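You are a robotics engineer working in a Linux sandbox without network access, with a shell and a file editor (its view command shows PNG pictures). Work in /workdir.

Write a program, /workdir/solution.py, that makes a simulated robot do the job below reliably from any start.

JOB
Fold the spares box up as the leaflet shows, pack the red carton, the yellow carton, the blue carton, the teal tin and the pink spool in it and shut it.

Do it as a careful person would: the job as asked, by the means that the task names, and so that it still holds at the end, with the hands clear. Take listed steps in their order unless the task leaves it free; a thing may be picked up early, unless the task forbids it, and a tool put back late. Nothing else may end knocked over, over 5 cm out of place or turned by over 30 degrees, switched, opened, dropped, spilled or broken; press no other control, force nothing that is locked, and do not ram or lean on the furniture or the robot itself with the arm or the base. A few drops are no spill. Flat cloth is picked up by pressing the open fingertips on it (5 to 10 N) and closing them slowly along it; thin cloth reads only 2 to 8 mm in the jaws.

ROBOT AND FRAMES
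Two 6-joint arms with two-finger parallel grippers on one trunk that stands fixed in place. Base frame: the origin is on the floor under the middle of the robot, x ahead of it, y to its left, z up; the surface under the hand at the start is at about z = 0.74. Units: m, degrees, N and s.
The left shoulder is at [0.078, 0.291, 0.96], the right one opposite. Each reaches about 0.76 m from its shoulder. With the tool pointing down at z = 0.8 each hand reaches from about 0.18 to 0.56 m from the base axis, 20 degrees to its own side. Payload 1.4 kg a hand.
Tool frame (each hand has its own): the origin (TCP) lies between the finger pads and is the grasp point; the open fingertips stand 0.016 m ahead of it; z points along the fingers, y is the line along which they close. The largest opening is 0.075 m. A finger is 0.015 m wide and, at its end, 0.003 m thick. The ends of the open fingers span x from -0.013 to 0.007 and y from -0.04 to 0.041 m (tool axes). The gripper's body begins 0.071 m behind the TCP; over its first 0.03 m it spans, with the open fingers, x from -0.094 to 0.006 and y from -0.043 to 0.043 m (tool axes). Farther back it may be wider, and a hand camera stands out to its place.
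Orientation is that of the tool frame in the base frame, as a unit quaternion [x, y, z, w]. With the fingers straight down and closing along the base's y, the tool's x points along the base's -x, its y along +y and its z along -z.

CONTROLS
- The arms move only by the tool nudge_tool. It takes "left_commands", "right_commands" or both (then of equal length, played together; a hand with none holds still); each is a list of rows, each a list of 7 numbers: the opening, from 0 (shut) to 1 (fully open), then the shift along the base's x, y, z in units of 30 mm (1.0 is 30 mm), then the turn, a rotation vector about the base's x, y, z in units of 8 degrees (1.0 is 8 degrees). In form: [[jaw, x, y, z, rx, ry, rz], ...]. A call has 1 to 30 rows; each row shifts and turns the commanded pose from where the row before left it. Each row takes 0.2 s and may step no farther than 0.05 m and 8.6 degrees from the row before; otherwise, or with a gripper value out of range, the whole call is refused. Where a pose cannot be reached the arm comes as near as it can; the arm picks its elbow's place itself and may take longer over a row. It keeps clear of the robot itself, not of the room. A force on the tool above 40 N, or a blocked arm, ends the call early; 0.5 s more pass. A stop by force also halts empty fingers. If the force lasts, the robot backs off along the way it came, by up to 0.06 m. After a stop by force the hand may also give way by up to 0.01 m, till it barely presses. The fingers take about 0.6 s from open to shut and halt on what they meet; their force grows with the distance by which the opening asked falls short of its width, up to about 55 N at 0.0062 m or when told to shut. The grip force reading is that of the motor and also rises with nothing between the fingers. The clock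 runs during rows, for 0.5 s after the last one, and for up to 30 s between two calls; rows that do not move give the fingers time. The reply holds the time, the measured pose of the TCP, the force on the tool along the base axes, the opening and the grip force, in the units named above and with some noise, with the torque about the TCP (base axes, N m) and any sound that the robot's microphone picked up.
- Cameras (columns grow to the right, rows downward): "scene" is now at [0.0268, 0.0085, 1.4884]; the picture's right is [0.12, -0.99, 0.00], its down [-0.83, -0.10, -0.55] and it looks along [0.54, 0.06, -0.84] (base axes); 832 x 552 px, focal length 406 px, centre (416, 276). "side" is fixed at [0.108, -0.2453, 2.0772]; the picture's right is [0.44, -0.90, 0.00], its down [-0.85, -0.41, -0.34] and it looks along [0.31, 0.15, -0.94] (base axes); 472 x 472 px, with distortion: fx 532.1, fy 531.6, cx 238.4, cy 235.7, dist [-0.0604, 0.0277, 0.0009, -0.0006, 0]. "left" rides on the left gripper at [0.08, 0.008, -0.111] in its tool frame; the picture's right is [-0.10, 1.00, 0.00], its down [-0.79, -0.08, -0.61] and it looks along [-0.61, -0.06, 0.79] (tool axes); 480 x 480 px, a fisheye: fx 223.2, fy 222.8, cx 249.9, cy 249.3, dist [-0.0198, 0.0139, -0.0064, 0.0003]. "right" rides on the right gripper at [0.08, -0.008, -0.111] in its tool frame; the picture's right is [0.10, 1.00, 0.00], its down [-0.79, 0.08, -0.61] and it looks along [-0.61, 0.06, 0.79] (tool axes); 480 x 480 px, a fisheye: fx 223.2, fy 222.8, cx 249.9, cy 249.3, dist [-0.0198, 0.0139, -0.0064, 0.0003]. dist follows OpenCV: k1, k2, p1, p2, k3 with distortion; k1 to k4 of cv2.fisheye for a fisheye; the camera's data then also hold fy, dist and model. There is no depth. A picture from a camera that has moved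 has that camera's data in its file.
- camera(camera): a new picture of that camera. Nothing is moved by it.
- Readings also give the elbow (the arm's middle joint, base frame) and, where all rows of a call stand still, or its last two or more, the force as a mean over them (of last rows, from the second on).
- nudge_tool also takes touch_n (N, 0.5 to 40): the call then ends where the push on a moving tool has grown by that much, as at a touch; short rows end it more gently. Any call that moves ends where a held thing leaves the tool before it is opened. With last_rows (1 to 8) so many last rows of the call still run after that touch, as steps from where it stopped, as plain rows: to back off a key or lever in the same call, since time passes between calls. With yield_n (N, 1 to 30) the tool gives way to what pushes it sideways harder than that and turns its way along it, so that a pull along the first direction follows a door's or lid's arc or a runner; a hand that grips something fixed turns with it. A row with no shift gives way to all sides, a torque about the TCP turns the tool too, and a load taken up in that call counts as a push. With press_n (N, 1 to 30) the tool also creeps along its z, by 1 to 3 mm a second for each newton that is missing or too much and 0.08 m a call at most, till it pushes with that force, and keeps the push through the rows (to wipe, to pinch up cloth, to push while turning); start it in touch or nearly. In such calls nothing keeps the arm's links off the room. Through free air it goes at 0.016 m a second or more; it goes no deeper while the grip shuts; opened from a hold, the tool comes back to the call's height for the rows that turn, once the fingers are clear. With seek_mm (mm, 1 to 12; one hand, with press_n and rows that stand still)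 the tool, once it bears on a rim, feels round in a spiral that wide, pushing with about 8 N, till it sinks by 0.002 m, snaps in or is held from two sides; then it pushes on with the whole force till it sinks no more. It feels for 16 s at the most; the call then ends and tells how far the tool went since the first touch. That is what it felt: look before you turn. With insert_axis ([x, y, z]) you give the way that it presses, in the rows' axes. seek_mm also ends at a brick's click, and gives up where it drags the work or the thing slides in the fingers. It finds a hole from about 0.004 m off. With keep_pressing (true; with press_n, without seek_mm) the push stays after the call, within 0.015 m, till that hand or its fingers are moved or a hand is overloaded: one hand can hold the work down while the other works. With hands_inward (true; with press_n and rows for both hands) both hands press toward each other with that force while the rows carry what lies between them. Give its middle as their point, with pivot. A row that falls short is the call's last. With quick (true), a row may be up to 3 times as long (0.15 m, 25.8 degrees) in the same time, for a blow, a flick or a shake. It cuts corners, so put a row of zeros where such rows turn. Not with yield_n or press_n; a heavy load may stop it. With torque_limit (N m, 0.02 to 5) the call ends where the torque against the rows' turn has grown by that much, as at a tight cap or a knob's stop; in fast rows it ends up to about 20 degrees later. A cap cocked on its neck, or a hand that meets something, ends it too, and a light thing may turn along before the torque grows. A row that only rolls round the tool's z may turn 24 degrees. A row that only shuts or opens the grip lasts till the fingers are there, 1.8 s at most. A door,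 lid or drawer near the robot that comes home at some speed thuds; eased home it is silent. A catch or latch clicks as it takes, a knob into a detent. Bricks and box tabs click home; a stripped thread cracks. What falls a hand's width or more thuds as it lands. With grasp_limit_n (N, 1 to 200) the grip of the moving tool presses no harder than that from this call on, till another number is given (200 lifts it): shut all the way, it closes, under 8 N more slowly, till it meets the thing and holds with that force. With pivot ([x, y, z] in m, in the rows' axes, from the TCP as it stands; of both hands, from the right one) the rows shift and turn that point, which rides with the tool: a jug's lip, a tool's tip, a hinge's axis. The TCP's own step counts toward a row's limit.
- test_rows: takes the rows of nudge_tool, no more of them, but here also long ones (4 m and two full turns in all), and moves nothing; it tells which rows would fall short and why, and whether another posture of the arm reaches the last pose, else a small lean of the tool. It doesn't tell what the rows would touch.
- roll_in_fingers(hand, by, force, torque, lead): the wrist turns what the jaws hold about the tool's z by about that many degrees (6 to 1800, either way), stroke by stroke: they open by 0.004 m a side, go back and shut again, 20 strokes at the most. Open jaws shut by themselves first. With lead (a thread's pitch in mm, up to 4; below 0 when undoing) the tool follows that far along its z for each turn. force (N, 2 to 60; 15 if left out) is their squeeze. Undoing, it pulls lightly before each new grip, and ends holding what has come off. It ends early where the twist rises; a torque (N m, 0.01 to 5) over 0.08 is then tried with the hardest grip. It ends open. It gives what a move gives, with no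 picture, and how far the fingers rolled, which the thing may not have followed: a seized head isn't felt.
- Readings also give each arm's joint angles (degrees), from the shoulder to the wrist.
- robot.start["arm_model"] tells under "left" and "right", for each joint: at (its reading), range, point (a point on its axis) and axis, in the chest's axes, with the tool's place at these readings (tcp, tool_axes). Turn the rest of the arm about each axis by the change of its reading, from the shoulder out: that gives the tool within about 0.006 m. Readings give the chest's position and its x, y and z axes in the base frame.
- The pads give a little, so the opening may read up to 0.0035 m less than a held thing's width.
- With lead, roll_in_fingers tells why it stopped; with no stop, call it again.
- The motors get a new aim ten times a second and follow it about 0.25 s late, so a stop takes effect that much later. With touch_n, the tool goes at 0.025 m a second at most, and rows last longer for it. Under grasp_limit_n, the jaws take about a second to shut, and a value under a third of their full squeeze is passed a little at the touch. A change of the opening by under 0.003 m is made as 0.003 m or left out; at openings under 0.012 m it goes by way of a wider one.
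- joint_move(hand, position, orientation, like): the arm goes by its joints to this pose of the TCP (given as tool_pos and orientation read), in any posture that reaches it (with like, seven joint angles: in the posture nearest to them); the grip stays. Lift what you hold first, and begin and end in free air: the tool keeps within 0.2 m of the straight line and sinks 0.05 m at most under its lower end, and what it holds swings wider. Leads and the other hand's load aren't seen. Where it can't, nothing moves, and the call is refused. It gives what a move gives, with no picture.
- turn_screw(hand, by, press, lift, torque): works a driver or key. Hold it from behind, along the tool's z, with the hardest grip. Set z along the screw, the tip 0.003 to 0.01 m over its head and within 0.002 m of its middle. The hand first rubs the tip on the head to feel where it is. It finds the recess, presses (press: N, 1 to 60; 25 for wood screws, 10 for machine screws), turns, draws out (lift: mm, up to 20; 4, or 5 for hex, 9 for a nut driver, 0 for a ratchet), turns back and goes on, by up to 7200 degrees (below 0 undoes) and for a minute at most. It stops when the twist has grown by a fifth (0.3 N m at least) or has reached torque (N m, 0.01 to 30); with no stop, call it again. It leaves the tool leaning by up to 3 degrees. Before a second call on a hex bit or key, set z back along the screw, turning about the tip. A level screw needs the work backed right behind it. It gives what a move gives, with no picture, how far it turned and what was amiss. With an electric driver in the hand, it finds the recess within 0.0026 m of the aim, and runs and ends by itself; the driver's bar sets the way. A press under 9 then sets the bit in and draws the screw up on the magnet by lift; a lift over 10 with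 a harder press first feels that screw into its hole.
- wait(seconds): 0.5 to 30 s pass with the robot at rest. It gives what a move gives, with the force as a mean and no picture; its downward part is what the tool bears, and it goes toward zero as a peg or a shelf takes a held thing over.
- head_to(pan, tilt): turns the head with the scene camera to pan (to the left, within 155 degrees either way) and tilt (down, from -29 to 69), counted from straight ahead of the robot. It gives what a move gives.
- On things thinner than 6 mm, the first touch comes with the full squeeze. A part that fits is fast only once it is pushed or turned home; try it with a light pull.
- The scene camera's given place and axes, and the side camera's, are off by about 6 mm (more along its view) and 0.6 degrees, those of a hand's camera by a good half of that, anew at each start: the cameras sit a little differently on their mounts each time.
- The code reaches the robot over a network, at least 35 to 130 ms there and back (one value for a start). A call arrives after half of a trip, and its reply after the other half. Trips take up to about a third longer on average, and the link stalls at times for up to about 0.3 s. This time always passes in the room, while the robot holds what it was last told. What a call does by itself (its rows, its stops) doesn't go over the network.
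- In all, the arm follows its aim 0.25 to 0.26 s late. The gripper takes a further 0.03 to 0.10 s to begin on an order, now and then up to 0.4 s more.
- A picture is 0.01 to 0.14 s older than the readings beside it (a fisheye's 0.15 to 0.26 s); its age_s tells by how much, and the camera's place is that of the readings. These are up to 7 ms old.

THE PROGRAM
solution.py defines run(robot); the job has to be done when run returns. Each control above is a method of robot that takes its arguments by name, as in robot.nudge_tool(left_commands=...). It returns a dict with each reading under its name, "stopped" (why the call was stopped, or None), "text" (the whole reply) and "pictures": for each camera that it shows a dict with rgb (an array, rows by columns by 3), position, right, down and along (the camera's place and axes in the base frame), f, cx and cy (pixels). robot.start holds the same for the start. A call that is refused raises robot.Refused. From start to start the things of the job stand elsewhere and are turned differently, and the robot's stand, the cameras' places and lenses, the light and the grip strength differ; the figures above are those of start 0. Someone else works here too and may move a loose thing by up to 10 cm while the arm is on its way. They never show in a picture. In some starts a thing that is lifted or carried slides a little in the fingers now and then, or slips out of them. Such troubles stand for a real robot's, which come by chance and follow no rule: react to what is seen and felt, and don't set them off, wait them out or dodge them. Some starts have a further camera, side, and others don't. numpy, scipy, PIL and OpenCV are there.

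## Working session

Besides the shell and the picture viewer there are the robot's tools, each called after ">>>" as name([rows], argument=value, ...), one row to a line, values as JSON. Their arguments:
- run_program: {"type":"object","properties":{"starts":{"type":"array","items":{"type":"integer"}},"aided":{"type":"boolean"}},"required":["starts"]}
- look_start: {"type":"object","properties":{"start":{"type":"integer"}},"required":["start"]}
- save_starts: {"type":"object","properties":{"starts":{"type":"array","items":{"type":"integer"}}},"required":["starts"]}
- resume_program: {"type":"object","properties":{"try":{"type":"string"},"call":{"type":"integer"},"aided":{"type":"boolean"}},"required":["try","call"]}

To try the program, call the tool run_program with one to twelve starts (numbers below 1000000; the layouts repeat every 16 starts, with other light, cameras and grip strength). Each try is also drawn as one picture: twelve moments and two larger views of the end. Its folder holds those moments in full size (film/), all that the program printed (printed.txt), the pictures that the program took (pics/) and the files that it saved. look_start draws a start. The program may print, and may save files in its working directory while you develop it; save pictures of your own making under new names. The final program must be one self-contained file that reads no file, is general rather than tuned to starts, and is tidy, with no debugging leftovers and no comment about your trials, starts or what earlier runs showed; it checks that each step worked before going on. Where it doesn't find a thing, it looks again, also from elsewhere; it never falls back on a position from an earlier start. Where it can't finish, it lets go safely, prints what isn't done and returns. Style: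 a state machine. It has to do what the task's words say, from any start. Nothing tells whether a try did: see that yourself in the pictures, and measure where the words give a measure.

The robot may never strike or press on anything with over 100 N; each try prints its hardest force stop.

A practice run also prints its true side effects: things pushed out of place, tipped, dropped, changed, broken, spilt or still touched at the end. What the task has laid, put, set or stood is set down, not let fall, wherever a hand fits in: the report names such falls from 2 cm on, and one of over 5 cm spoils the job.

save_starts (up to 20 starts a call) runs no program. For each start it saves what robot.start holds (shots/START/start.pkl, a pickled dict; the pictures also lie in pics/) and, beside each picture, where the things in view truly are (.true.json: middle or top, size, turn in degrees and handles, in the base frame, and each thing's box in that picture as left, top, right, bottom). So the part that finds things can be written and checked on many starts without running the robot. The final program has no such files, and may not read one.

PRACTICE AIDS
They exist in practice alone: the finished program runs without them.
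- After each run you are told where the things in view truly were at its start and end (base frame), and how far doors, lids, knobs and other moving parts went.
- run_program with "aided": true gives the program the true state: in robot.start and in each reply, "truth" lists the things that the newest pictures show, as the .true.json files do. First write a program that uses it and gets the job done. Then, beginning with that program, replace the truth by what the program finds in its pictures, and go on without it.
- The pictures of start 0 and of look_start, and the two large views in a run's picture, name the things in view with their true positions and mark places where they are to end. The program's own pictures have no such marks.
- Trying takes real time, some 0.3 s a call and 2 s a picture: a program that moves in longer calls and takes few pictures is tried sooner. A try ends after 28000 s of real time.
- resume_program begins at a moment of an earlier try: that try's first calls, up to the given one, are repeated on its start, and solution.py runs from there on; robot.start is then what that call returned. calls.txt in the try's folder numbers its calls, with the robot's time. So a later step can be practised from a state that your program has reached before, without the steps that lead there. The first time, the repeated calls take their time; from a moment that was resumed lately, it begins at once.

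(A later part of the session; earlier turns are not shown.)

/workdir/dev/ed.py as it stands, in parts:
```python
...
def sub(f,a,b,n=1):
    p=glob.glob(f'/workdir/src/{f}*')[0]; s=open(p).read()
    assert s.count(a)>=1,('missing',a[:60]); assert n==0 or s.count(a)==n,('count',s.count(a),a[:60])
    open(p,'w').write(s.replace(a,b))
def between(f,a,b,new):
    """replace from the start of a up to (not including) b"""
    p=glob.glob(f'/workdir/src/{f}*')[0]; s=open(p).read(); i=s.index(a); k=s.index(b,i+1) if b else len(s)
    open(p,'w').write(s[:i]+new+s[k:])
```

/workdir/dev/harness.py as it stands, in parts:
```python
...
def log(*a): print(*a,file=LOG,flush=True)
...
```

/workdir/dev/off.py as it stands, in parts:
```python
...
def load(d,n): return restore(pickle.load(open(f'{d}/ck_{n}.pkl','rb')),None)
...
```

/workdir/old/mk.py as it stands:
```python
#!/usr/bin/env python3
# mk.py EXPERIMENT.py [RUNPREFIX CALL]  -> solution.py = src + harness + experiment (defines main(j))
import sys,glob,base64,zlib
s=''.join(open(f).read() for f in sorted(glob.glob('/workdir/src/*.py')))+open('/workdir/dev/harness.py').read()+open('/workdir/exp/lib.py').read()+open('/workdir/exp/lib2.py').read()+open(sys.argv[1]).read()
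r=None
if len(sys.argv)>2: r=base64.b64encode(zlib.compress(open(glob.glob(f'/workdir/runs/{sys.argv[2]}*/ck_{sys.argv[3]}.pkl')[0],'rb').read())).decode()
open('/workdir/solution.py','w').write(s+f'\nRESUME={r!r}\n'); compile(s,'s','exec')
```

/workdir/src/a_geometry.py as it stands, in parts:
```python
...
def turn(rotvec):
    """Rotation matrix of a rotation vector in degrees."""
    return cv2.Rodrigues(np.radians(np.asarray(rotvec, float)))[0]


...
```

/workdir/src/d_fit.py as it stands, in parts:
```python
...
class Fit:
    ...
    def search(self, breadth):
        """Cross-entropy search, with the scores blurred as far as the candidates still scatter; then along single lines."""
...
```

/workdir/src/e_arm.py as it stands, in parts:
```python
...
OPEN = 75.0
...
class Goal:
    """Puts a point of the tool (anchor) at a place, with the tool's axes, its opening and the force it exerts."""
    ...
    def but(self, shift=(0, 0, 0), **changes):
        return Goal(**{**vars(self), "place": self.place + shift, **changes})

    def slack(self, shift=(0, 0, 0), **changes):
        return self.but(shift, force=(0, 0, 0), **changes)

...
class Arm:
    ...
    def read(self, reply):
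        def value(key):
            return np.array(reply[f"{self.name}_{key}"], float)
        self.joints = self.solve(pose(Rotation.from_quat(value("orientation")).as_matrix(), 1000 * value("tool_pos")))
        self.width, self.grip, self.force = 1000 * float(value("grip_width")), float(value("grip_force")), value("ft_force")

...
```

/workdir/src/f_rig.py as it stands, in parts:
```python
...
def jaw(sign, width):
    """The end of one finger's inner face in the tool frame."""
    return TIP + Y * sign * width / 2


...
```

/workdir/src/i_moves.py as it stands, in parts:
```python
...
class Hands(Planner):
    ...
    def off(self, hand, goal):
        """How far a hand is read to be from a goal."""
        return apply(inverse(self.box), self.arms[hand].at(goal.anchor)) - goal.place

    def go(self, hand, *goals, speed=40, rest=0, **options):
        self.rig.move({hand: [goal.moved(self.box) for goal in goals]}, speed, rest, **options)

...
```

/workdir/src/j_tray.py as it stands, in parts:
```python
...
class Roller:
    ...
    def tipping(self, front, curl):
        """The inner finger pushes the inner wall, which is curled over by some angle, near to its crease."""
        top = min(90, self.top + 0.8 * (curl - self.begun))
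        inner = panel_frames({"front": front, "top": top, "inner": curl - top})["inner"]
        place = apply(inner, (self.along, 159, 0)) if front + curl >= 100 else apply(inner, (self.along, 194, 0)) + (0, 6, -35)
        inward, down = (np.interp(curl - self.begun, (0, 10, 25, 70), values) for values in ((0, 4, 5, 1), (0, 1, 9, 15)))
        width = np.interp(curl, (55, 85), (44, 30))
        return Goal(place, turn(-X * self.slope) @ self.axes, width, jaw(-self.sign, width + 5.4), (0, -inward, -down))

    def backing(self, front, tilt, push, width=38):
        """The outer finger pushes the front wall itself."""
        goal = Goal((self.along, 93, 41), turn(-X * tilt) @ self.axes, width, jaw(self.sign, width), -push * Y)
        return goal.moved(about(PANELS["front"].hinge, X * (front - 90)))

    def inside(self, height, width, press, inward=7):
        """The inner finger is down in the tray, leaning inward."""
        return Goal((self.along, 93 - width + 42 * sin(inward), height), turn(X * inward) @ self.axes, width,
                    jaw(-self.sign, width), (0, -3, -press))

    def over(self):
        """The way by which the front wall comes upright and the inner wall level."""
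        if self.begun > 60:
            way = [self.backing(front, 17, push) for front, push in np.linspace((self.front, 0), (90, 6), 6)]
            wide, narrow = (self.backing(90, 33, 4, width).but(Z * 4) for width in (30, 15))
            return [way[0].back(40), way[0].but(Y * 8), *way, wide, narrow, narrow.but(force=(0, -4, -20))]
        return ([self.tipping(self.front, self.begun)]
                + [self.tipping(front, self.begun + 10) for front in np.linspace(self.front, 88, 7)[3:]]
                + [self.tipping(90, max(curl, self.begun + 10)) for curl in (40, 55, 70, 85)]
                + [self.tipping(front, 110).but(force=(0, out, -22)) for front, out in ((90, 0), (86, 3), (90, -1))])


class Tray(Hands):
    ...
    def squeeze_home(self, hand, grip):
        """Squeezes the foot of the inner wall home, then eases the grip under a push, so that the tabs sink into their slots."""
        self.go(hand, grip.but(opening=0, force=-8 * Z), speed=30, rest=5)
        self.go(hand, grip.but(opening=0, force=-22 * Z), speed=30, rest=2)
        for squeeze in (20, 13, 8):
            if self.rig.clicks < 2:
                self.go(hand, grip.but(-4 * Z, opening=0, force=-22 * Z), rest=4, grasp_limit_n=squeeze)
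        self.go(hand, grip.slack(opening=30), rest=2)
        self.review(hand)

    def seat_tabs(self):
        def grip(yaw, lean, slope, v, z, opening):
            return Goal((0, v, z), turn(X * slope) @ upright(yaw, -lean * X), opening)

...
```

```bash
cd /workdir && cat src/b_model.py && cat dev/ed.py && cat mk.py
```

```text
# ---------------------------------------------------------------- the blank

CARD = 3.0


class Panel:
    """A rigid piece of the blank, given as it lies flat; it reaches out from its crease."""

    def __init__(self, parent, hinge, outward, corners, kinds):
        self.parent = parent
        self.hinge = vec(*hinge, CARD / 2)
        self.outward = vec(*outward, 0)
        self.axis = np.cross(self.outward, Z)
        self.corners = np.array(corners, float)
        self.outline = np.c_[self.corners, np.full(len(corners), CARD / 2)]
        self.kinds = kinds  # a letter for each side: c its own crease, e cut edge, - neither


def strip(parent, v0, v1, half0, half1, kinds):
    corners = [(-half0, v0), (half0, v0), (half1, v1), (-half1, v1)]
    return Panel(parent, (0, v0), (0, np.sign(v1 - v0)), corners, kinds)


def cut_blank():
    panels = {
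        "floor": strip(None, -91.5, 91.5, 101.5, 101.5, "----"),
        "front": strip("floor", 91.5, 140.5, 103, 103, "ce-e"),
        "top": strip("front", 140.5, 147.5, 99, 99, "c---"),
        "inner": strip("top", 147.5, 195, 98, 98, "ceee"),
        "back": strip("floor", -91.5, -140.6, 103, 103, "ce-e"),
        "lid": strip("back", -140.6, -313.5, 97, 97, "c---"),
        "flap": strip("lid", -313.5, -353, 93, 80, "ceee"),
    }
    for name, s in (("near", -1), ("far", 1)):
        def mirrored(*corners):
            return [(s * u, v) for u, v in corners]
        panels[name + " side"] = Panel(
            "floor", (s * 101.5, 0), (s, 0), mirrored((101.5, -88.5), (101.5, 88.5), (150.4, 88.5), (150.4, -88.5)), "c-e-")
        panels[name + " front ear"] = Panel(
            name + " side", (0, 88.5), (0, 1),
            mirrored((104.5, 88.5), (148.7, 88.5), (148.7, 128), (139, 148), (104.5, 148)), "ceeee")
        panels[name + " back ear"] = Panel(
            name + " side", (0, -88.5), (0, -1),
            mirrored((104.5, -88.5), (148.7, -88.5), (148.7, -125), (138, -143.7), (104.5, -143.7)), "ceeee")
        panels[name + " wing"] = Panel(
            "lid", (s * 97, 0), (s, 0),
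            mirrored((97, -305), (97, -145), (111, -149), (122, -162), (137, -189), (137, -290)), "c-eeee")
    return panels


PANELS = cut_blank()
NAMES = list(PANELS)


def panel_frames(angles):
    """For each panel the motion from where it lies flat to where the crease angles put it."""
    frames = {}
    for name, panel in PANELS.items():
        if panel.parent is None:
            frames[name] = np.eye(4)
        elif angles.get(name, 0):
            frames[name] = frames[panel.parent] @ about(panel.hinge, panel.axis * angles[name])
        else:
            frames[name] = frames[panel.parent]
    return frames


class Solid:
    """The blank at some crease angles, each panel as the space behind eight planes: its sides, then its faces."""
    # what a surface's brightness and yellowness are made of: mean and spread of each feature's share in either
    LOOKS = np.array([
        (0, 0.2, 0, 0.06),  # normal along u
        (0, 0.2, 0, 0.06),  # normal along v
        (0.3, 0.12, -0.05, 0.04),  # normal upward
        (0.03, 0.12, 0.08, 0.06),  # table
        (-0.16, 0.15, 0.03, 0.03),  # outer face
        (-0.26, 0.13, 0.04, 0.06),  # cut rim
        (-0.06, 0.05, 0.01, 0.02),  # crease line
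        (-0.24, 0.17, 0.05, 0.02),  # slot
        (-0.12, 0.12, 0, 0.04),  # narrow nook
        (-0.1, 0.2, 0, 0.03),  # wide nook
    ])

    def __init__(self, angles):
        self.frames = np.array(list(panel_frames(angles).values()))
        self.backs = np.linalg.inv(self.frames)
        planes = SIDES.copy()
        planes[:, 0, 3] -= [min(abs(angles.get(name, 0)) / 90, 1) for name in NAMES]
        self.planes = np.float32(np.swapaxes(planes @ self.backs, 0, 1))

    def heights(self, points):
        return self.planes[..., :3] @ np.float32(points).T + self.planes[..., 3:]

    def cast(self, eye, rays):
        """How far rays from the eye go, and the features of the surfaces that they meet."""
        slopes = self.planes[..., :3] @ np.float32(rays).T + np.float32(1e-9)
        crossings = -self.heights(eye[None]) / slopes
        entries = np.where(slopes < 0, crossings, 0)
        entry = entries.max(0)
        entry[entry > np.where(slopes > 0, crossings, np.inf).min(0)] = np.inf
        panel, to_table = entry.argmin(0), eye[2] / np.maximum(-rays[:, 2], 0.05)
        side = entries[:, panel, np.arange(len(rays))].argmax(0)
        card, depth = entry.min(0) < to_table, np.minimum(entry.min(0), to_table)
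        points = eye + rays * depth[:, None]
        normals = np.where(card[:, None], self.planes[side, panel, :3], Z)
        flat = np.einsum("nij,nj->ni", self.backs[panel], np.c_[points, np.ones(len(rays))])
        inset = -np.einsum("nij,nj->ni", SIDES[panel], flat)
        line = np.exp(-0.5 * (np.where(CREASED[panel], inset, 99).min(1) / 1.5) ** 2) * card * (side == 7)
        slot = card & (panel == 0) & (np.abs(np.abs(flat[:, 0]) - 56) < 19) & (np.abs(flat[:, 1] - 85.3) < 2)
        nooks = [1 - np.clip(self.heights(points + size * normals).max(0).min(0) / size, 0, 1) for size in (4, 20)]
        return depth, np.column_stack([normals, ~card, card & (side == 6), card & CUT[panel, side], line, slot, *nooks])


def bounding_planes(panel):
    along = np.roll(panel.outline, -1, axis=0) - panel.outline
    normals = unit(np.cross(along, Z))
    normals *= np.sign(((panel.outline - panel.outline.mean(0)) * normals).sum(1))[:, None]
    sides = np.c_[normals, -(panel.outline * normals).sum(1)]
    return np.vstack([sides, [(0, 0, 1, -99)] * (6 - len(sides)) + [(0, 0, -1, 0), (0, 0, 1, -CARD)]])


SIDES = np.array([bounding_planes(panel) for panel in PANELS.values()])
CUT, CREASED = (np.array([[kind in kinds for kind in panel.kinds.ljust(8)] for panel in PANELS.values()]) for kinds in ("e", "c-"))


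import glob
def sub(f,a,b,n=1):
    p=glob.glob(f'/workdir/src/{f}*')[0]; s=open(p).read()
    assert s.count(a)>=1,('missing',a[:60]); assert n==0 or s.count(a)==n,('count',s.count(a),a[:60])
    open(p,'w').write(s.replace(a,b))
def between(f,a,b,new):
    """replace from the start of a up to (not including) b"""
    p=glob.glob(f'/workdir/src/{f}*')[0]; s=open(p).read(); i=s.index(a); k=s.index(b,i+1) if b else len(s)
    open(p,'w').write(s[:i]+new+s[k:])
#!/usr/bin/env python3
# mk.py final | mk.py [stop=HANDLER[:N]] [split=FUNC[+LINE],..] [RUN:START:CALL ...]  -> solution.py
import sys,glob,base64,zlib,pickle
a=sys.argv[1:]
s=''.join(open(f).read() for f in sorted(glob.glob('/workdir/src/*.py')))
if a!=['final']:
    stop=a.pop(0)[5:] if a and a[0].startswith('stop=') else None
    split=a.pop(0)[6:].split(',') if a and a[0].startswith('split=') else ()
    cks=[pickle.load(open('/workdir/runs/%03d_start%d/ck_%d.pkl'%tuple(map(int,x.split(':'))),'rb')) for x in a]
    r=base64.b64encode(zlib.compress(pickle.dumps(cks))).decode() if a else None
    s+=open('/workdir/dev/harness.py').read()+f'\nSTOP={stop!r}\nRESUME={r!r}\nSPLIT={split!r}\n'
open('/workdir/solution.py','w').write(s); compile(s,'s','exec')
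```

```bash
cd /workdir && ls runs | tail -20 && ls runs/083_start14 | head -30 && cat dev/harness.py
```

```text
081_start5
081_start6
081_start8
081_start9
082_start0
082_start1
082_start12
082_start13
082_start14
082_start15
082_start2
082_start20
082_start22
082_start3
082_start5
082_start7
083_start14
084_start14
085_start13
086_start14
calls.pkl
calls.txt
ck_366.pkl
ck_409.pkl
film
film.png
log.txt
looks.pkl
pics
printed.txt
solution.py

# ================= development harness
import pickle, base64, zlib, traceback, sys, time
np.set_printoptions(precision=1,suppress=True,linewidth=200)
LOG=open('log.txt','w')
def log(*a): print(*a,file=LOG,flush=True)
TN={'right side':'near side','left side':'far side','right front ear':'near front ear','left front ear':'far front ear','right back ear':'near back ear','left back ear':'far back ear','front wall':'front','wall top':'top','inner wall':'inner','back wall':'back','lid':'lid','right lid wing':'near wing','left lid wing':'far wing','lid flap':'flap'}
AB={'near side':'Sn','far side':'Sf','near front ear':'FEn','far front ear':'FEf','near back ear':'BEn','far back ear':'BEf','front':'FW','top':'WT','inner':'IW','back':'BW','lid':'L','near wing':'Wn','far wing':'Wf','flap':'Fl'}
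SPLIT=()
class DEV:
    n=0; T={}; cur={}; job=None; t=0; looks=[]; npic=0; said={}; seen=Counter(); calls=[]
class Halt(BaseException): pass
def I(v): return '['+' '.join(x if isinstance(x,str) else '%d'%round(float(x)) for x in v)+']'
def tangles(T=None): return {TN[k[11:]]:t['now'] for k,t in (DEV.T if T is None else T).items() if 'now' in t}
def tbox():
    b=DEV.T['spares box']; return pose(turn(Z*(b['yaw']+180)),1000*np.array(b['centre'])-Z*1.5)
def truth(all=False):
    if 'spares box' not in DEV.T: return ''
    d={AB[n]:'%.0f'%a for n,a in tangles().items()}; b=DEV.T['spares box']
    d['box']=I([*tbox()[:2,3],wrap(b['yaw']+180)])+(' tilt%d'%b['tilt'] if b['tilt'] else '')
    s=' '.join(f'{k}={v}' for k,v in d.items() if v not in('0','-0') and (all or DEV.said.get(k)!=v)); DEV.said=d; return s
def infer(c):
    b=c.get('spares box') or DEV.T.get('spares box'); p='spares box '
    if not b or b['tilt']>1: return
    B=inverse(pose(turn(Z*(b['yaw']+180)),1000*np.array(b['centre'])))
    obs=[(apply(B,1000*np.array(c[p+n][k]))[1:],L) for n,k,L in (('lid flap','pivot',172),('lid','centre',86),('left lid wing','centre',89),('right lid wing','centre',89)) if p+n in c and ('wing' not in n or abs(c[p+n]['now'])<2)]
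    if not obs or (p+'lid' in c and p+'back wall' in c): return
    def f(x): return np.r_[np.concatenate([o-vec(-91.5-49.5*cos(x[0])-L*cos(x.sum()),49.5*sin(x[0])+L*sin(x.sum())) for o,L in obs]),[10*(v-c[p+n]['now']) for v,n in zip(x,('back wall','lid')) if p+n in c]]
    for v,n in zip(least_squares(f,[50,40]).x,('back wall','lid')):
        if obs[0][0][1]>30: c.setdefault(p+n,dict(now=v,guess=True))
def patch(cls):
    def deco(f):
        old=getattr(cls,f.__name__); setattr(cls,f.__name__,lambda self,*a,**k:f(self,lambda *b,**c:old(self,*b,**c),*a,**k))
    return deco
@patch(Rig)
def call(self,old,control,**kw):
    DEV.n+=1; r=old(control,**kw); DEV.t=r.get('time_s',DEV.t)
    if 'truth' in r: DEV.cur={t['name']:t for t in r['truth']}; infer(DEV.cur); DEV.T.update(DEV.cur)
    if control=='camera': DEV.npic+=1
    else:
        ex=[l[:170] for l in r['text'].split('\n') if l and not l.startswith(('time_s','left_','right_','chest','head','left joints','right joints','stops so'))]
        if ex: log('!',DEV.n,ex)
        DEV.calls.append((DEV.n,control,kw,{k:v for k,v in r.items() if k not in('pictures','truth')}))
    return r
@patch(Rig)
def picture(self,old,camera):
    p=old(camera); p.index=DEV.npic-1; return p
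@patch(Hands)
def go(self,old,hand,*goals,**k):
    f=sys._getframe(2)
    if f'{f.f_code.co_name}+{f.f_lineno-f.f_code.co_firstlineno}' in SPLIT or f.f_code.co_name in SPLIT:
        for g in goals[:-1]:
            old(hand,g,**{**k,'rest':0}); a=self.arms[hand]; log('     .',hand[0].upper()+I(g.place),'off'+I(self.off(hand,g)),'F'+I(a.force@self.box[:3,:3]),'w%.1f'%a.width,truth())
        goals=goals[-1:]
    try: old(hand,*goals,**k)
    finally:
        a=self.arms[hand]; log('   ',DEV.n,f'{f.f_code.co_name}+{f.f_lineno-f.f_code.co_firstlineno}',hand[0].upper()+I(goals[-1].place),'off'+I(self.off(hand,goals[-1])),'F'+I(a.force@self.box[:3,:3]),'w%.1f g%.0f'%(a.width,a.grip),truth())
@patch(Hands)
def go_both(self,old,l,r,**k):
    f=sys._getframe(2)
    try: old(l,r,**k)
    finally: log('   ',DEV.n,f'{f.f_code.co_name}+{f.f_lineno-f.f_code.co_firstlineno}',*(h[0].upper()+I(g.place)+'off'+I(self.off(h,g))+'F'+I(self.arms[h].force@self.box[:3,:3]) for h,g in zip(HANDS,(l,r))),truth())
@patch(Watch)
def fit(self,old,views,*a,**k):
    DEV.fit=old(views,*a,**k); DEV.fits+=1
    if DEV.fits==1: DEV.views=[(p.index,c) for p,c in views]
    return DEV.fit
@patch(Watch)
def look(self,old,hand_views=(),guesses=({},),slack=5,held=False):
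    before,ang,t=self.box,dict(self.angles),time.process_time(); DEV.fits=0; DEV.fit=None
    try: old(hand_views,guesses,slack,held)
    finally:
        if DEV.fit:
            ta=tangles(); d=inverse(before)@self.box; e=''
            if DEV.T: e=inverse(tbox())@self.box; e='err'+I([*(self.box-tbox())[:2,3],bearing(e[:3,0])])
            DEV.looks.append(dict(n=DEV.n,views=DEV.views,box=before,angles=ang,guesses=list(guesses),slack=slack,T=dict(DEV.T),cur=tangles(DEV.cur),after=self.box))
            log('#' if len(guesses)>1 else '   ',DEV.n,'look',len(DEV.looks)-1,DEV.fit.matched,'%.2f'%DEV.fit.share,'d'+I([*d[:2,3],bearing(d[:3,0])]),e,' '.join('%s %.0f(%.0f)'%(AB[n],self.angles[n],ta.get(n,np.nan)) for n in guesses[0]),'%.0fs'%(time.process_time()-t))
@patch(Planner)
def hand_faults(self,old,*a):
    DEV.faults=old(*a); return DEV.faults
_Plan=Plan
class Plan(_Plan):
    def __init__(self,*a):
        super().__init__(*a); self.faults={''.join(map(str,k))[:1]+str(k[1]) if isinstance(k,tuple) else k:round(float(v.max())) for k,v in DEV.faults.items() if v.max()>1.5}
@patch(Planner)
def choose(self,old,make,*a,**k):
    t=time.process_time(); p=old(make,*a,**k); free=len(a)>3
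    line=' '.join(map(str,(make.__qualname__.split('.')[-3 if '.' in make.__qualname__ else 0],*(a[2][:1] if len(a)>2 else ()),'%.1f/%.0f'%(p.cost,p.fault),I(p.values),'at',I([*p.box[:2,3],bearing(p.box[:3,0])]),p.faults or '')))
    if not free: DEV.plan=line
    log('    plan','free'*free,line,'%.0fs'%(time.process_time()-t)); return p
@patch(Hands)
def arrange(self,old,*a,**k):
    n=DEV.n
    try: return old(*a,**k)
    finally: log('=',DEV.plan,'moved'*(DEV.n>n))
@patch(Hands)
def calibrate(self,old,hand,seed):
    ok=old(hand,seed); log('#',DEV.n,'cal',hand,ok,DEV.cal,self.arms[hand].errors); return ok
@patch(Arm)
def calibrate(self,old,views,marks):
    r=old(views,marks); DEV.cal=len(views),round(r,2); return r
_find_spare=find_spare
def find_spare(name,picture,*a):
    s=_find_spare(name,picture,*a); j=DEV.job; t=DEV.T.get(name); e=''
    if s and t:
        l=inverse(j.box)@s.frame; e='err'+I([*(l[:3,3]-apply(inverse(tbox()),1000*np.array(t['centre'])))[:2],0 if SPARES[name].round else wrap(bearing(l[:3,0])-t['yaw']+bearing(tbox()[:3,0]),180)])
    log('    spare',picture.index,'hand'*picture.fisheye,name,s and (I(apply(inverse(j.box),s.frame[:3,3])[:2])+' %.2f h%d'%(s.match,s.size[2])),e); return s
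def plain(o):
    if isinstance(o,State): return ('#state',o.name)
    if isinstance(o,(Goal,Arm,Table,Sighting)): return ('#obj',type(o).__name__,plain(vars(o)))
    if type(o) is dict: return {k:plain(v) for k,v in o.items()}
    if isinstance(o,np.ndarray) and o.size>9999: return ('#big',np.int16(o[::2,::2]*8))
    return o
def unplain(o):
    if isinstance(o,tuple) and o and isinstance(o[0],str):
        if o[0]=='#state': return State[o[1]]
        if o[0]=='#big': return ndimage.map_coordinates(o[1]/8,np.indices(Table.SIZE)/2,order=1,mode='nearest')
        if o[0]=='#obj': x=object.__new__(globals()[o[1]]); vars(x).update(unplain(o[2])); return x
    if type(o) is dict: return {k:unplain(v) for k,v in o.items()}
    return o
def checkpoint(j):
    pickle.dump(dict(n=DEV.n,t=DEV.t,T=DEV.T,job=plain({k:v for k,v in vars(j).items() if k not in('rig','turns')}),rig={k:v for k,v in vars(j.rig).items() if k not in('robot','arms')}),open(f'ck_{DEV.n}.pkl','wb'))
def restore(s,robot):
    j=object.__new__(Job); vars(j).update(unplain(s['job'])); j.rig=object.__new__(Rig); vars(j.rig).update(s['rig'],shortfalls=0,robot=robot,arms=j.arms); DEV.n=s['n']; DEV.T=s['T']; DEV.job=j; j.turns=Counter(); return j
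def wrap_state(name):
    old=getattr(Job,name)
    def new(self):
        if name!='recover' and DEV.n!=getattr(DEV,'ck',-1): checkpoint(self); DEV.ck=DEV.n
        log('@',DEV.n,name,'t=%.0f'%DEV.t)
        DEV.seen[name]+=1
        if any(x in(name,f'{name}:{DEV.seen[name]}') for x in (STOP or '').split(',')): raise Halt
        try: return old(self)
        except Trouble as e:
            log('# TROUBLE',e,'<'.join(f.name for f in traceback.extract_tb(e.__traceback__)[:1:-1] if f.name!='<lambda>')); raise
    setattr(Job,name,new)
for name in 'survey calibrate_arms sides ears front_wall inner_wall tabs lid wings flap pack shut recover'.split(): wrap_state(name)
def run(robot):
    def unlike(s): return sum(np.abs(np.subtract(t['centre'],s['T'][t['name']].get('centre',t['centre']))).sum() for t in robot.start['truth'] if t['name'] in s['T'] and 'centre' in t) if 'truth' in robot.start else abs(s.get('t',0)-robot.start.get('time_s',0))
    j=DEV.job=restore(min(pickle.loads(zlib.decompress(base64.b64decode(RESUME))),key=unlike),robot) if RESUME else Job(robot)
    try: j.run()
    except Halt: pass
    except Exception as e: log('# CRASH',' < '.join(f'{f.name}:{f.lineno}' for f in traceback.extract_tb(e.__traceback__)[:0:-1]),repr(e))
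    log('# END',DEV.n,'t=%.0f'%DEV.t,'cpu %.0f'%time.process_time(),j.stage.name,truth(True))
    pickle.dump(DEV.looks,open('looks.pkl','wb')); pickle.dump(DEV.calls,open('calls.pkl','wb'))
```

```bash
cd /workdir && for r in 082_start14 083_start14; do echo == $r; grep -n -A9 "def tipping" runs/$r/solution.py | cut -d- -f2- ; grep -A10 "def over" runs/$r/solution.py | tail -4; grep -A6 "self.expect(ROLLED, SPRUNG, {" runs/$r/solution.py; done; grep -v plan runs/083_start14/log.txt | cut -c1-170 | head -50
```

```text
== 082_start14
1552:    def tipping(self, front, curl):
        """The inner finger pushes the inner wall, which is curled over by some angle."""
        top = min(90, self.top + 0.6 * (curl - self.begun))
        inner = panel_frames({"front": front, "top": top, "inner": curl - top})["inner"]
        lever = np.interp(curl, (55, 100), (28, 18))
        place = apply(inner, (self.along, 147.5 + lever, 0)) if front + curl >= 90 else apply(inner, (self.along, 194, 0)) - 18.5 * Z
        width = 44 if curl < 90 else 95 - place[1]
        force = inner[:3, 2] * np.interp(curl - self.begun, (0, 10, 25), (0, 4, 10))
        force[1] = -3 if curl > 90 else min(force[1], -3 * (curl > self.begun))
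        return Goal(place, turn(-X * self.slope) @ self.axes, width, jaw(-self.sign, width + np.interp(curl, (80, 100), (5.4, 0))), force)
                + [self.tipping(90, max(curl, self.begun + 10)) for curl in (40, 55, 70, 85, 100)])


class Tray(Hands):
        self.expect(ROLLED, SPRUNG, {**SPRUNG, "inner": 25}, {**SPRUNG, "top": 20, "inner": 20})
        self.go("left", over[0].slack(Y * 12), *over[:5], speed=50)
        self.go("left", *over[5:], speed=30)
        self.go("left", inside(50, 23, 8, 0), inside(38, 23, 18, 0), speed=35, rest=1)
        self.go("left", inside(28, 28, 7, 0), inside(14, 34, 6, 0), speed=35)
        for height, width in ((7, 35), (4, 37), (2, 39)):
            self.sink("left", inside(height, width, 6))
== 083_start14
1560:    def tipping(self, front, curl):
        """The inner finger pushes the inner wall, which is curled over by some angle, near to its crease."""
        top = min(90, self.top + 0.8 * (curl - self.begun))
        inner = panel_frames({"front": front, "top": top, "inner": curl - top})["inner"]
        place = apply(inner, (self.along, 159, 0)) if front + curl >= 100 else apply(inner, (self.along, 194, 0)) + (0, 6, -35)
        width = np.interp(curl, (70, 100), (44, 23))
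        force = inner[:3, 2] * np.interp(curl - self.begun, (0, 10, 25, 100), (0, 4, 11, 16))
        force[1] = -3 if curl > 90 else min(force[1], -3 * (curl > self.begun))
        return Goal(place, turn(-X * self.slope) @ self.axes, width, jaw(-self.sign, width + 5.4), force)

                + [self.tipping(front, self.begun + 10) for front in np.linspace(self.front, 88, 7)[3:]]
                + [self.tipping(90, max(curl, self.begun + 10)) for curl in (40, 55, 70, 85, 100, 115)])


        self.expect(ROLLED, SPRUNG, {**SPRUNG, "inner": 25}, {**SPRUNG, "top": 20, "inner": 20})
        self.go("left", over[0].slack(Y * 12), *over[:5], speed=50)
        self.go("left", *over[5:], speed=30)
        self.go("left", inside(38, 23, 18, 0), speed=35, rest=1)
        self.go("left", inside(28, 28, 7, 0), inside(14, 34, 6, 0), speed=35)
        for height, width in ((7, 35), (4, 37), (2, 39)):
            self.sink("left", inside(height, width, 6))
@ 366 front_wall t=0
@ 366 inner_wall t=0
= roll_over front 2.3/1 [1 5 -4 19 -8 -67 47 34] at [402 -187 -1]  
    369 look 0 221 0.90 d[0 0 0] err[-6 0 0]  0s
    370 hold_down+3 R[-8 -67 11] off[-1 1 1] F[0 -1 1] w60.3 g0 BEn=86 BEf=85 Sn=86 IW=15 FW=37 FEf=80 Sf=83 FEn=83 box=[408 -187 0]
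    371 hold_down+4 R[-8 -67 3] off[-5 0 1] F[-1 -5 22] w60.3 g0 
    374 look 1 162 0.93 d[0 1 0] err[-6 1 0]  0s
     . L[5 185 35] off[0 0 0] F[-1 -1 0] w43.7 
     . L[5 173 35] off[0 4 1] F[-2 3 2] w43.4 
     . L[5 127 63] off[2 -23 8] F[-4 5 -1] w43.4 Sn=85 IW=20 WT=4 FW=76 FEf=87 FEn=88
     . L[5 112 66] off[1 -17 5] F[-4 6 1] w43.4 FW=81 FEf=88
     . L[5 100 68] off[1 -13 3] F[-4 7 0] w43.4 FW=89 FEf=89 FEn=89
    380 roll_over+20 L[5 90 69] off[1 -6 2] F[-1 5 2] w43.4 g0 FW=90 FEf=90 FEn=90
     . L[5 83 67] off[0 -9 0] F[-3 10 8] w42.9 Sn=84 IW=30 WT=14 FW=93 FEf=108 FEn=124
     . L[5 79 64] off[0 -5 1] F[-1 7 9] w42.9 IW=32 FEn=125
     . L[5 76 61] off[-1 -3 2] F[1 3 12] w43.4 IW=34 WT=20 FEf=109 FEn=122
     . L[5 74 57] off[-1 -5 -3] F[2 1 12] w32.8 WT=52 FW=92 FEf=103 FEn=106
     . L[5 73 53] off[0 -4 0] F[0 3 15] w22.4 WT=57 FW=91 FEf=99 FEn=99
    386 roll_over+21 L[5 74 48] off[0 -4 4] F[-1 4 16] w22.1 g0 
    387 roll_over+22 L[5 70 38] off[-2 2 12] F[0 2 21] w22.4 g0 WT=60
     . L[5 65 28] off[0 6 24] F[-4 8 13] w27.3 Sn=85 IW=32 WT=62
    389 roll_over+23 L[5 59 14] off[0 11 37] F[-3 9 16] w32.8 g0 IW=31 WT=63
    390 sink+4 L[5 63 7] off[8 6 44] F[0 3 17] w35.1 g0 Sn=86 IW=32 WT=67
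    391 sink+4 L[5 63 -13] off[7 6 62] F[-1 5 24] w34.8 g0 Sn=87 IW=34 WT=68 FEf=98
    392 sink+4 L[5 63 -13] off[7 6 61] F[-2 7 23] w35.1 g0 WT=70 FEn=98
! 393 ['stopped in row 5 (left hand): the held thing left the tool; the commanded pose is now the measured one']
     . L[5 72 8] off[8 -8 4] F[1 5 4] w27.8 Sn=90 IW=60 WT=97 FW=90 FEf=90 FEn=90 box=[409 -187 -1]
    396 roll_over+26 L[5 85 8] off[5 -8 5] F[1 3 4] w14.0 g13 IW=106 WT=69 FW=91 FEf=91 FEn=91
! 397 ['stopped in row 3 (left hand): the held thing left the tool; the commanded pose is now the measured one']
    398 roll_over+30 L[5 88 8]off[5 -7 4]F[3 -1 4] R[-8 -67 15]off[-5 -1 -3]F[1 0 -1] IW=109 FW=90 FEf=90 FEn=90 box=[410 -188 -1]
    399 rise+5 R[-8 -67 45] off[-8 0 -4] F[-1 -1 -1] w60.3 g0 
    401 squeeze_home+2 L[5 88 8] off[4 -9 2] F[-1 2 9] w9.6 g40 IW=110 WT=70 Sf=90 box=[410 -191 -1]
    402 squeeze_home+3 L[5 88 8] off[-1 -8 -4] F[0 1 20] w9.6 g40 IW=108 WT=72 box=[410 -191 0]
    403 squeeze_home+6 L[5 88 4] off[-1 -8 -1] F[-1 0 22] w9.9 g22 IW=104 WT=76
! 404 ['heard: click, click']
    404 squeeze_home+6 L[5 88 4] off[-1 -8 -7] F[0 0 19] w10.1 g13 BEn=85 IW=101 WT=80
    405 squeeze_home+7 L[5 88 8] off[0 -2 0] F[2 -1 0] w31.2 g0 IW=99 box=[409 -190 0]
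    406 rise+5 L[5 88 74] off[0 1 -1] F[-4 6 0] w31.2 g0 
# 409 look 2 244 0.96 d[2 -4 0] err[-5 0 0] FW 89(90) WT 78(80) IW 102(99) 1s
@ 409 inner_wall t=948
# END 409 t=948 cpu 6 ROLL_OVER BEn=85 BEf=85 Sn=90 IW=99 WT=80 FW=90 FEf=90 Sf=90 FEn=90 box=[409 -190 0]
```

```bash
cd /workdir && cat > /tmp/st.py <<'E'
import glob,re,pickle,sys
for d in sorted(glob.glob('runs/08[12]_*')):
    L=open(d+'/log.txt').read().split('\n')
    def at(name):
        for l in L:
            m=re.match(r'@ (\d+) '+name,l)
            if m:
                try: T=pickle.load(open(f'{d}/ck_{m[1]}.pkl','rb'))['T']
                except Exception as e: return str(e)
                g=lambda n:'%3.0f'%T['spares box '+n]['now']
                return ' '.join(g(n) for n in ('right side','left side','right front ear','left front ear','right back ear','left back ear','front wall','wall top','inner wall'))
    hard=[l for l in L if 'roll_over+2' in l and re.search(r'L\[-?\d+ 70 38\]',l)]
    print(d[5:].ljust(12),at('front_wall'),'|',at('inner_wall'),'|',re.search(r'off\[.*?\]',hard[0])[0] if hard else '')
E
python3 /tmp/st.py; ./sh1 82 14 ears 3 30 | cut -c1-170
```

```text
081_start1    88  85  84  84  85  85  -1   0   0 |  87  83  84  84  85  84  35   0  16 | 
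081_start10   89  88  84  84  86  84  -1   0   0 |  87  86  84  84  85  84  37   0  14 | 
081_start11   89  88  84  82  86  84  -1   0   1 |  88  86  84  82  86  84  36   0  14 | 
081_start12  None | None | 
081_start14   90  89  84  87  86  86  -1   0   0 |  87  89  84  88  86  85  36   0  14 | 
081_start15   90  89  85  84  85  85  -1   0   0 |  88  86  85  84  85  85  36   0  14 | 
081_start3    89  89  83  83  86  85  -1   1   1 |  87  86  83  83  86  85  38   0  15 | 
081_start4    88  87  84  83  86  85  -1   0   0 |  87  84  84  83  86  85  38   0  14 | 
081_start5   None | None | 
081_start6    89  86  84  85  86  85  -0   0   0 |  87  85  84  86  86  85  36   0  15 | 
081_start8    89  87  84  84  86  83  -1   1   0 |  87  86  84  85  86  83  37   0  14 | 
081_start9    89  86  84  84  86  80  -1   1   0 |  87  85  84  85  85  80  36   0  16 | 
082_start0    88  87  85  86  86  85  -1   0   0 |  88  86  85  86  86  85  38   0  14 | off[-4 0 -24]
082_start1    88  87  84  84  85  86  -0   0   0 |  87  85  84  84  85  86  35   0  16 | off[-5 1 -23]
082_start12   89  88  83  88  86  85  -1   1   0 |  87  88  83  88  86  85  36   0  14 | off[-4 1 -19]
082_start13   89  86  84  83  86  85  -1   1   0 |  88  84  84  83  86  85  39   1  14 | off[-4 1 -23]
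082_start14   89  87  83  80  86  85  -1   1   0 |  86  83  83  80  86  85  37   0  15 | off[-11 1 -37]
082_start15   89  86  84  86  85  85  -1   1   0 |  88  86  84  86  85  85  36   0  15 | off[-3 -1 -25]
082_start2    90  88  85  84  86  86  -1   1   1 |  88  86  85  84  86  86  37   0  14 | off[-2 1 -22]
082_start20   88  87  84  84  86  84  -1   1   0 |  88  85  84  84  86  84  40   1  15 | off[-2 0 -22]
082_start22   88  86  85  85  86  85  -1   0   1 |  87  85  85  85  86  85  37   0  15 | off[2 1 -18]
082_start3    90  89  84  83  86  82  -1   0   0 |  87  86  84  83  86  82  37   0  14 | off[2 1 -21]
082_start5    88  86  82  76  86  85  -1   1   1 |  86  81  82  76  85  85  38   0  14 | off[-3 0 -23]
082_start7    89  88  84  84  86  84  -1   1   0 |  86  86  84  84  86  84  37   0  14 | off[0 0 -19]
@ 225 ears t=506
228 look 24 128 0.92 d[0 0 0] err[-5 0 -1] 
229 tak3 R[-102 0 22] off[0 -1 0] F[0 0 0] w40.0 
230 clo1 R[-102 0 22] off[-1 -2 -2] F[0 0 0] w2.1 g52 Sn=90
232 lea1 R[-98 2 22] off[0 -1 1] F[0 0 0] w35.9 Sn=89 box=[413 -187 0]
236 look 25 255 0.93 d[1 3 0] err[-5 0 -1] 
= fold_ear near side 0.1/0 [1 1 70 -3 2 121 -52 21] at [408 -187 -1]  moved
239 look 26 252 0.89 d[0 0 0] err[-5 0 -1] 
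240 hol3 L[2 121 11] off[0 1 1] F[-3 3 1] w60.1 
241 hol4 L[2 121 3] off[-3 2 -4] F[2 -2 15] w60.1 
244 look 27 165 0.85 d[0 0 0] err[-5 0 -1] 
245 fol19 R[-88 -119 26] off[-1 -1 0] F[0 0 0] w35.9 
246 clo1 R[-88 -119 26] off[-1 1 0] F[-1 0 0] w2.1 g48 BEn=25 Sn=86
248 fol21 R[-92 -56 26] off[1 0 0] F[1 2 0] w2.1 g48 BEn=160 Sn=88
249 fol22 R[-68 -89 26] off[0 0 0] F[1 0 -1] w2.1 g48 BEn=88 Sn=89
250 lea2 R[-68 -89 26] off[0 -1 -1] F[0 -1 0] w24.2 BEn=86
251 lea3 R[-71 -89 62] off[1 -1 0] F[-1 0 0] w24.2 
# 257 look 28 321 0.96 d[0 0 0] err[-5 0 -1] BEn 88(86) Sn 87(89)
```

```bash
cd /workdir
python3 - <<'E'
exec(open('dev/ed.py').read())
between('j_','        inward, down = (np.interp','    def backing','''        force = inner[:3, 2] * np.interp(curl - self.begun, (0, 10, 25, 100), (0, 4, 10, 15))
        force[1] = -3 if curl > 90 else min(force[1], -3 * (curl > self.begun))
        width = np.interp(curl, (70, 100), (44, 23))
        return Goal(place, turn(-X * self.slope) @ self.axes, width, jaw(-self.sign, width + 5.4), force)

''')
sub('j_','''for curl in (40, 55, 70, 85)]
                + [self.tipping(front, 110).but(force=(0, out, -22)) for front, out in ((90, 0), (86, 3), (90, -1))])''','''for curl in (40, 55, 70, 85, 100, 115)])''')
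sub('j_','''        self.go("left", inside(38, 23, 18, 0), speed=35, rest=1)
''','''        for press, rows in ((13, 2), (14, 15), (16, 20), (18, 20), (20, 20), (22, 20)):
            self.go("left", inside(38, 23, press, 0), speed=35, rest=rows)
            if self.off("left", inside(38, 23, 0, 0))[2] < -3:
                break
''')
sub('j_','''        self.go(hand, grip.slack(opening=30), rest=2)
''','''        self.go(hand, grip.slack(opening=30), rest=2)
        if self.rig.clicks < 2:
            self.go(hand, grip.slack(8 * Y, opening=OPEN), rest=2)
''')
E
grep -n "def slack" -A4 src/*.py; ./mk.py stop=inner_wall:2,lid:2 split=roll_over 82:14:366 81:3:340 82:13:348 82:3:349
```

```text
src/e_arm.py:40:    def slack(self, shift=(0, 0, 0), **changes):
src/e_arm.py-41-        return self.but(shift, force=(0, 0, 0), **changes)
src/e_arm.py-42-
src/e_arm.py-43-    def back(self, distance):
src/e_arm.py-44-        return self.slack(-distance * self.axes[:, 2])
```

>>> resume_program(try="082_start14", call=366, aided=true)

```text
start 14: the program ran to its end; ended at 958 s after 46 calls; force stops 0; side effects: none; picture: runs/087_start14/film.png
truly, at the start (base frame, m): spares box middle [0.348, -0.234, 0.741], turned 179.0 degrees; red carton middle [0.229, 0.063, 0.751], turned -99.0 degrees; spares box inside top [0.348, -0.235, 0.743], turned 179.0 degrees; yellow carton middle [0.339, 0.069, 0.751], turned -97.0 degrees; blue carton middle [0.427, 0.086, 0.751], turned -105.0 degrees; teal tin middle [0.272, 0.161, 0.751], turned -117.0 degrees; pink spool middle [0.36, 0.175, 0.748], turned -87.0 degrees; spares box right front ear middle [0.225, -0.113, 0.741], turned to -0.0 degrees (shut 90.0, open 0.0); spares box inner wall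 middle [0.353, -0.062, 0.741], turned to 0.0 degrees (shut 90.0, open 0.0); spares box wall top middle [0.352, -0.09, 0.741], turned to -0.0 degrees (shut 90.0, open 0.0); spares box front wall middle [0.351, -0.117, 0.741], turned to -0.0 degrees (shut 90.0, open 0.0); spares box right side middle [0.222, -0.23, 0.741], turned to 0.0 degrees (shut 90.0, open 0.0); spares box left front ear middle [0.477, -0.119, 0.741], turned to -0.0 degrees (shut 90.0, open 0.0); spares box right back ear middle [0.219, -0.346, 0.741], turned to 0.0 degrees (shut 90.0, open 0.0); spares box left side middle [0.474, -0.237, 0.741], turned to 0.0 degrees (shut 90.0, open 0.0); spares box back wall middle [0.345, -0.35, 0.741], turned to -0.0 degrees (shut 90.0, open 0.0)
truly, at the end (base frame, m): spares box middle [0.41, -0.194, 0.742], turned 179.0 degrees; red carton middle [0.229, 0.063, 0.751], turned -99.0 degrees; spares box inside top [0.41, -0.195, 0.743], turned 179.0 degrees; yellow carton middle [0.339, 0.069, 0.751], turned -97.0 degrees; blue carton middle [0.427, 0.086, 0.751], turned -105.0 degrees; teal tin middle [0.272, 0.161, 0.751], turned -117.0 degrees; pink spool middle [0.36, 0.175, 0.748], turned -87.0 degrees; spares box right lid wing middle [0.292, -0.423, 0.742], turned to 0.0 degrees (shut 90.0, open 0.0); spares box lid flap middle [0.407, -0.528, 0.742], turned to 0.0 degrees (shut 90.0, open 0.0); spares box lid middle [0.408, -0.421, 0.741], turned to 0.0 degrees (shut 90.0, open 0.0); spares box right back ear middle [0.336, -0.283, 0.766], turned to 85.4 degrees (shut 90.0, open 0.0); spares box back wall middle [0.409, -0.31, 0.741], turned to -0.0 degrees (shut 90.0, open 0.0); spares box left lid wing middle [0.524, -0.425, 0.742], turned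 to 0.0 degrees (shut 90.0, open 0.0); spares box left back ear middle [0.484, -0.285, 0.766], turned to 85.0 degrees (shut 90.0, open 0.0); spares box right side middle [0.309, -0.193, 0.766], turned to 90.2 degrees (shut 90.0, open 0.0)
truly, parts that move: spares box right front ear turns from 90 (shut) to 0 (open) degrees: -0 at the start, -0 to 120.2 on the way, 89.6 at the end; spares box inner wall turns from 90 (shut) to 0 (open) degrees: 0 at the start, 0 to 110.6 on the way, 100.4 at the end; spares box wall top turns from 90 (shut) to 0 (open) degrees: -0 at the start, -0 to 97.9 on the way, 78.6 at the end; spares box front wall turns from 90 (shut) to 0 (open) degrees: -0 at the start, -0 to 92.4 on the way, 89.5 at the end; spares box right side turns from 90 (shut) to 0 (open) degrees: 0 at the start, 0 to 90.5 on the way, 90.2 at the end; spares box left front ear turns from 90 (shut) to 0 (open) degrees: -0 at the start, -0 to 105.9 on the way, 89.6 at the end; spares box right back ear turns from 90 (shut) to 0 (open) degrees: 0 at the start, 0 to 85.6 on the way, 85.4 at the end; spares box left side turns from 90 (shut) to 0 (open) degrees: 0 at the start, 0 to 90.3 on the way, 90.2 at the end
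```

```bash
cd /workdir && grep -v plan runs/087_start14/log.txt | cut -c1-150 | sed -n 10,45p
```

```text
     . L[-2 127 63] off[2 -22 8] F[-2 3 1] w44.2 Sn=85 IW=19 WT=3 FW=76 FEf=87 FEn=88
     . L[-2 112 66] off[2 -15 6] F[-1 4 0] w44.2 FW=81 FEf=88
     . L[-2 100 68] off[1 -14 4] F[-3 6 1] w44.2 FW=90 FEf=90 FEn=90
    380 roll_over+20 L[-2 90 69] off[1 -6 3] F[-2 5 2] w43.9 g0 WT=5
     . L[-2 83 67] off[0 -8 1] F[-4 10 6] w43.7 Sn=84 IW=31 WT=14 FW=92 FEf=106 FEn=120
     . L[-2 79 64] off[0 -6 2] F[3 2 10] w43.9 IW=34 WT=17
     . L[-2 76 61] off[-1 -4 1] F[1 2 11] w44.2 IW=35 WT=28 FEf=105 FEn=118
     . L[-2 74 57] off[-1 -3 -1] F[-2 5 13] w33.8 WT=46 FEf=100 FEn=107
     . L[-2 73 53] off[-1 -4 0] F[-1 3 12] w22.6 WT=55 FW=91 FEf=99 FEn=100
    386 roll_over+21 L[-2 74 48] off[-1 -4 4] F[2 -1 15] w22.6 g0 WT=56
    387 roll_over+23 L[-2 70 38] off[-1 1 13] F[-1 4 17] w22.4 g0 WT=57
    388 roll_over+23 L[-2 70 38] off[-1 1 12] F[-1 2 17] w22.4 g0 Sn=85 IW=34 WT=60
    389 roll_over+23 L[-2 70 38] off[-2 1 10] F[0 3 19] w22.4 g0 Sn=86 WT=65
    390 roll_over+23 L[-2 70 38] off[-8 0 -24] F[1 -1 10] w23.4 g4 Sn=90 IW=58 WT=98 FW=90 FEf=91 FEn=91
     . L[-2 65 28] off[-8 0 -16] F[0 0 2] w27.0 WT=97 FEf=90 FEn=90 box=[408 -186 0]
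    392 roll_over+26 L[-2 59 14] off[-7 0 -10] F[2 -1 2] w32.5 g2 IW=54 FW=89
    393 sink+4 L[-2 63 7] off[2 -4 -3] F[0 3 6] w33.3 g7 WT=96 FW=90
     . L[-2 72 8] off[0 -6 -2] F[5 -3 1] w27.3 IW=68 WT=91 FW=91 FEf=92 FEn=92
! 395 ['stopped in row 9 (left hand): the held thing left the tool; the commanded pose is now the measured one']
    397 roll_over+29 L[-2 85 8] off[-2 -4 -1] F[-5 9 1] w13.3 g4 IW=109 WT=69 FW=90 FEf=90 FEn=90 box=[409 -186 -1]
! 398 ['stopped in row 5 (left hand): the held thing left the tool; the commanded pose is now the measured one']
    399 roll_over+33 L[-2 88 8]off[-1 -4 -2]F[0 -2 1] R[-18 -53 15]off[-5 -1 -3]F[0 1 -3] IW=110 box=[409 -187 -1]
    400 rise+5 R[-18 -53 51] off[-7 0 -4] F[0 -1 -2] w59.3 g0 
    402 squeeze_home+2 L[-2 88 8] off[-3 -8 -3] F[-2 3 8] w9.4 g51 IW=111 WT=70 Sf=90 box=[410 -191 -1]
    403 squeeze_home+3 L[-2 88 8] off[-4 -9 -9] F[-2 3 21] w9.4 g50 IW=109 WT=71 box=[411 -193 -1]
    404 squeeze_home+6 L[-2 88 4] off[-5 -9 -6] F[0 0 20] w9.6 g22 IW=107 WT=73
    405 squeeze_home+6 L[-2 88 4] off[-5 -9 -6] F[1 0 20] w9.9 g17 IW=103 WT=77
    406 squeeze_home+6 L[-2 88 4] off[-5 -9 -7] F[0 0 20] w9.9 g11 IW=102 WT=78
    407 squeeze_home+7 L[-2 88 8] off[0 0 0] F[2 -1 0] w29.9 g0 BEn=85 IW=100 WT=79 box=[410 -191 -1]
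    408 squeeze_home+9 L[-2 96 8] off[-1 -2 1] F[0 1 1] w74.9 g0 box=[410 -194 -1]
    409 rise+5 L[-2 96 74] off[-1 2 -3] F[3 -4 0] w74.9 g0 
# 412 look 2 257 0.95 d[3 -7 0] err[-4 0 0] FW 90(90) WT 78(79) IW 102(100) 1s
@ 412 inner_wall t=958
# END 412 t=958 cpu 5 ROLL_OVER BEn=85 BEf=85 Sn=90 IW=100 WT=79 FW=90 FEf=90 Sf=90 FEn=90 box=[410 -194 -1]
```

>>> resume_program(try="081_start3", call=340, aided=true)

```text
start 3: the program ran to its end; ended at 881 s after 46 calls; force stops 1, the hardest at 40 N; side effects: none; picture: runs/088_start3/film.png
truly, at the start (base frame, m): spares box middle [0.398, -0.147, 0.741], turned 167.0 degrees; red carton middle [0.271, 0.109, 0.751], turned -90.0 degrees; spares box inside top [0.398, -0.149, 0.743], turned 167.0 degrees; yellow carton middle [0.364, 0.141, 0.751], turned -80.0 degrees; blue carton middle [0.513, 0.09, 0.751], turned -108.0 degrees; teal tin middle [0.359, 0.225, 0.751], turned -117.0 degrees; pink spool middle [0.44, 0.189, 0.748], turned -122.0 degrees; spares box right side middle [0.275, -0.118, 0.741], turned to 0.0 degrees (shut 90.0, open 0.0); spares box inner wall middle [0.438, 0.019, 0.741], turned to 0.0 degrees (shut 90.0, open 0.0); spares box right front ear middle [0.303, -0.004, 0.741], turned to -0.0 degrees (shut 90.0, open 0.0); spares box wall top middle [0.432, -0.007, 0.741], turned to -0.0 degrees (shut 90.0, open 0.0); spares box right back ear middle [0.249, -0.231, 0.741], turned to 0.0 degrees (shut 90.0, open 0.0); spares box front wall middle [0.425, -0.034, 0.741], turned to -0.0 degrees (shut 90.0, open 0.0); spares box back wall middle [0.371, -0.26, 0.741], turned to -0.0 degrees (shut 90.0, open 0.0); spares box right lid wing middle [0.231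, -0.345, 0.741], turned to 0.0 degrees (shut 90.0, open 0.0); spares box left front ear middle [0.548, -0.062, 0.741], turned to -0.0 degrees (shut 90.0, open 0.0)
truly, at the end (base frame, m): spares box middle [0.409, -0.184, 0.741], turned -176.0 degrees; red carton middle [0.271, 0.109, 0.751], turned -90.0 degrees; spares box inside top [0.409, -0.185, 0.743], turned -176.0 degrees; yellow carton middle [0.364, 0.141, 0.751], turned -80.0 degrees; blue carton middle [0.513, 0.09, 0.751], turned -108.0 degrees; teal tin middle [0.359, 0.225, 0.751], turned -117.0 degrees; pink spool middle [0.44, 0.189, 0.748], turned -122.0 degrees; spares box right lid wing middle [0.31, -0.422, 0.742], turned to 0.0 degrees (shut 90.0, open 0.0); spares box lid flap middle [0.433, -0.517, 0.742], turned to 0.0 degrees (shut 90.0, open 0.0); spares box lid middle [0.425, -0.41, 0.741], turned to -0.0 degrees (shut 90.0, open 0.0); spares box right back ear middle [0.342, -0.279, 0.766], turned to 85.4 degrees (shut 90.0, open 0.0); spares box back wall middle [0.417, -0.3, 0.741], turned to -0.0 degrees (shut 90.0, open 0.0); spares box left lid wing middle [0.541, -0.405, 0.742], turned to 0.0 degrees (shut 90.0, open 0.0); spares box right side middle [0.308, -0.191, 0.766], turned to 89.8 degrees (shut 90.0, open 0.0); spares box left back ear middle [0.49, -0.269, 0.766], turned to 84.7 degrees (shut 90.0, open 0.0)
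truly, parts that move: spares box right side turns from 90 (shut) to 0 (open) degrees: 0 at the start, 0 to 161.2 on the way, 89.8 at the end; spares box inner wall turns from 90 (shut) to 0 (open) degrees: 0 at the start, 0 to 105.9 on the way, 98.7 at the end; spares box right front ear turns from 90 (shut) to 0 (open) degrees: -0 at the start, -78.9 to 153.6 on the way, 89.6 at the end; spares box wall top turns from 90 (shut) to 0 (open) degrees: -0 at the start, -0.3 to 97.8 on the way, 80.3 at the end; spares box right back ear turns from 90 (shut) to 0 (open) degrees: 0 at the start, -78.9 to 159.8 on the way, 85.4 at the end; spares box front wall turns from 90 (shut) to 0 (open) degrees: -0 at the start, -4.9 to 91.8 on the way, 89.5 at the end; spares box back wall turns from 90 (shut) to 0 (open) degrees: -0 at the start, -0.6 to 0.5 on the way, -0 at the end; spares box right lid wing turns from 90 (shut) to 0 (open) degrees: 0 at the start, 0 to 0 on the way, 0 at the end
```

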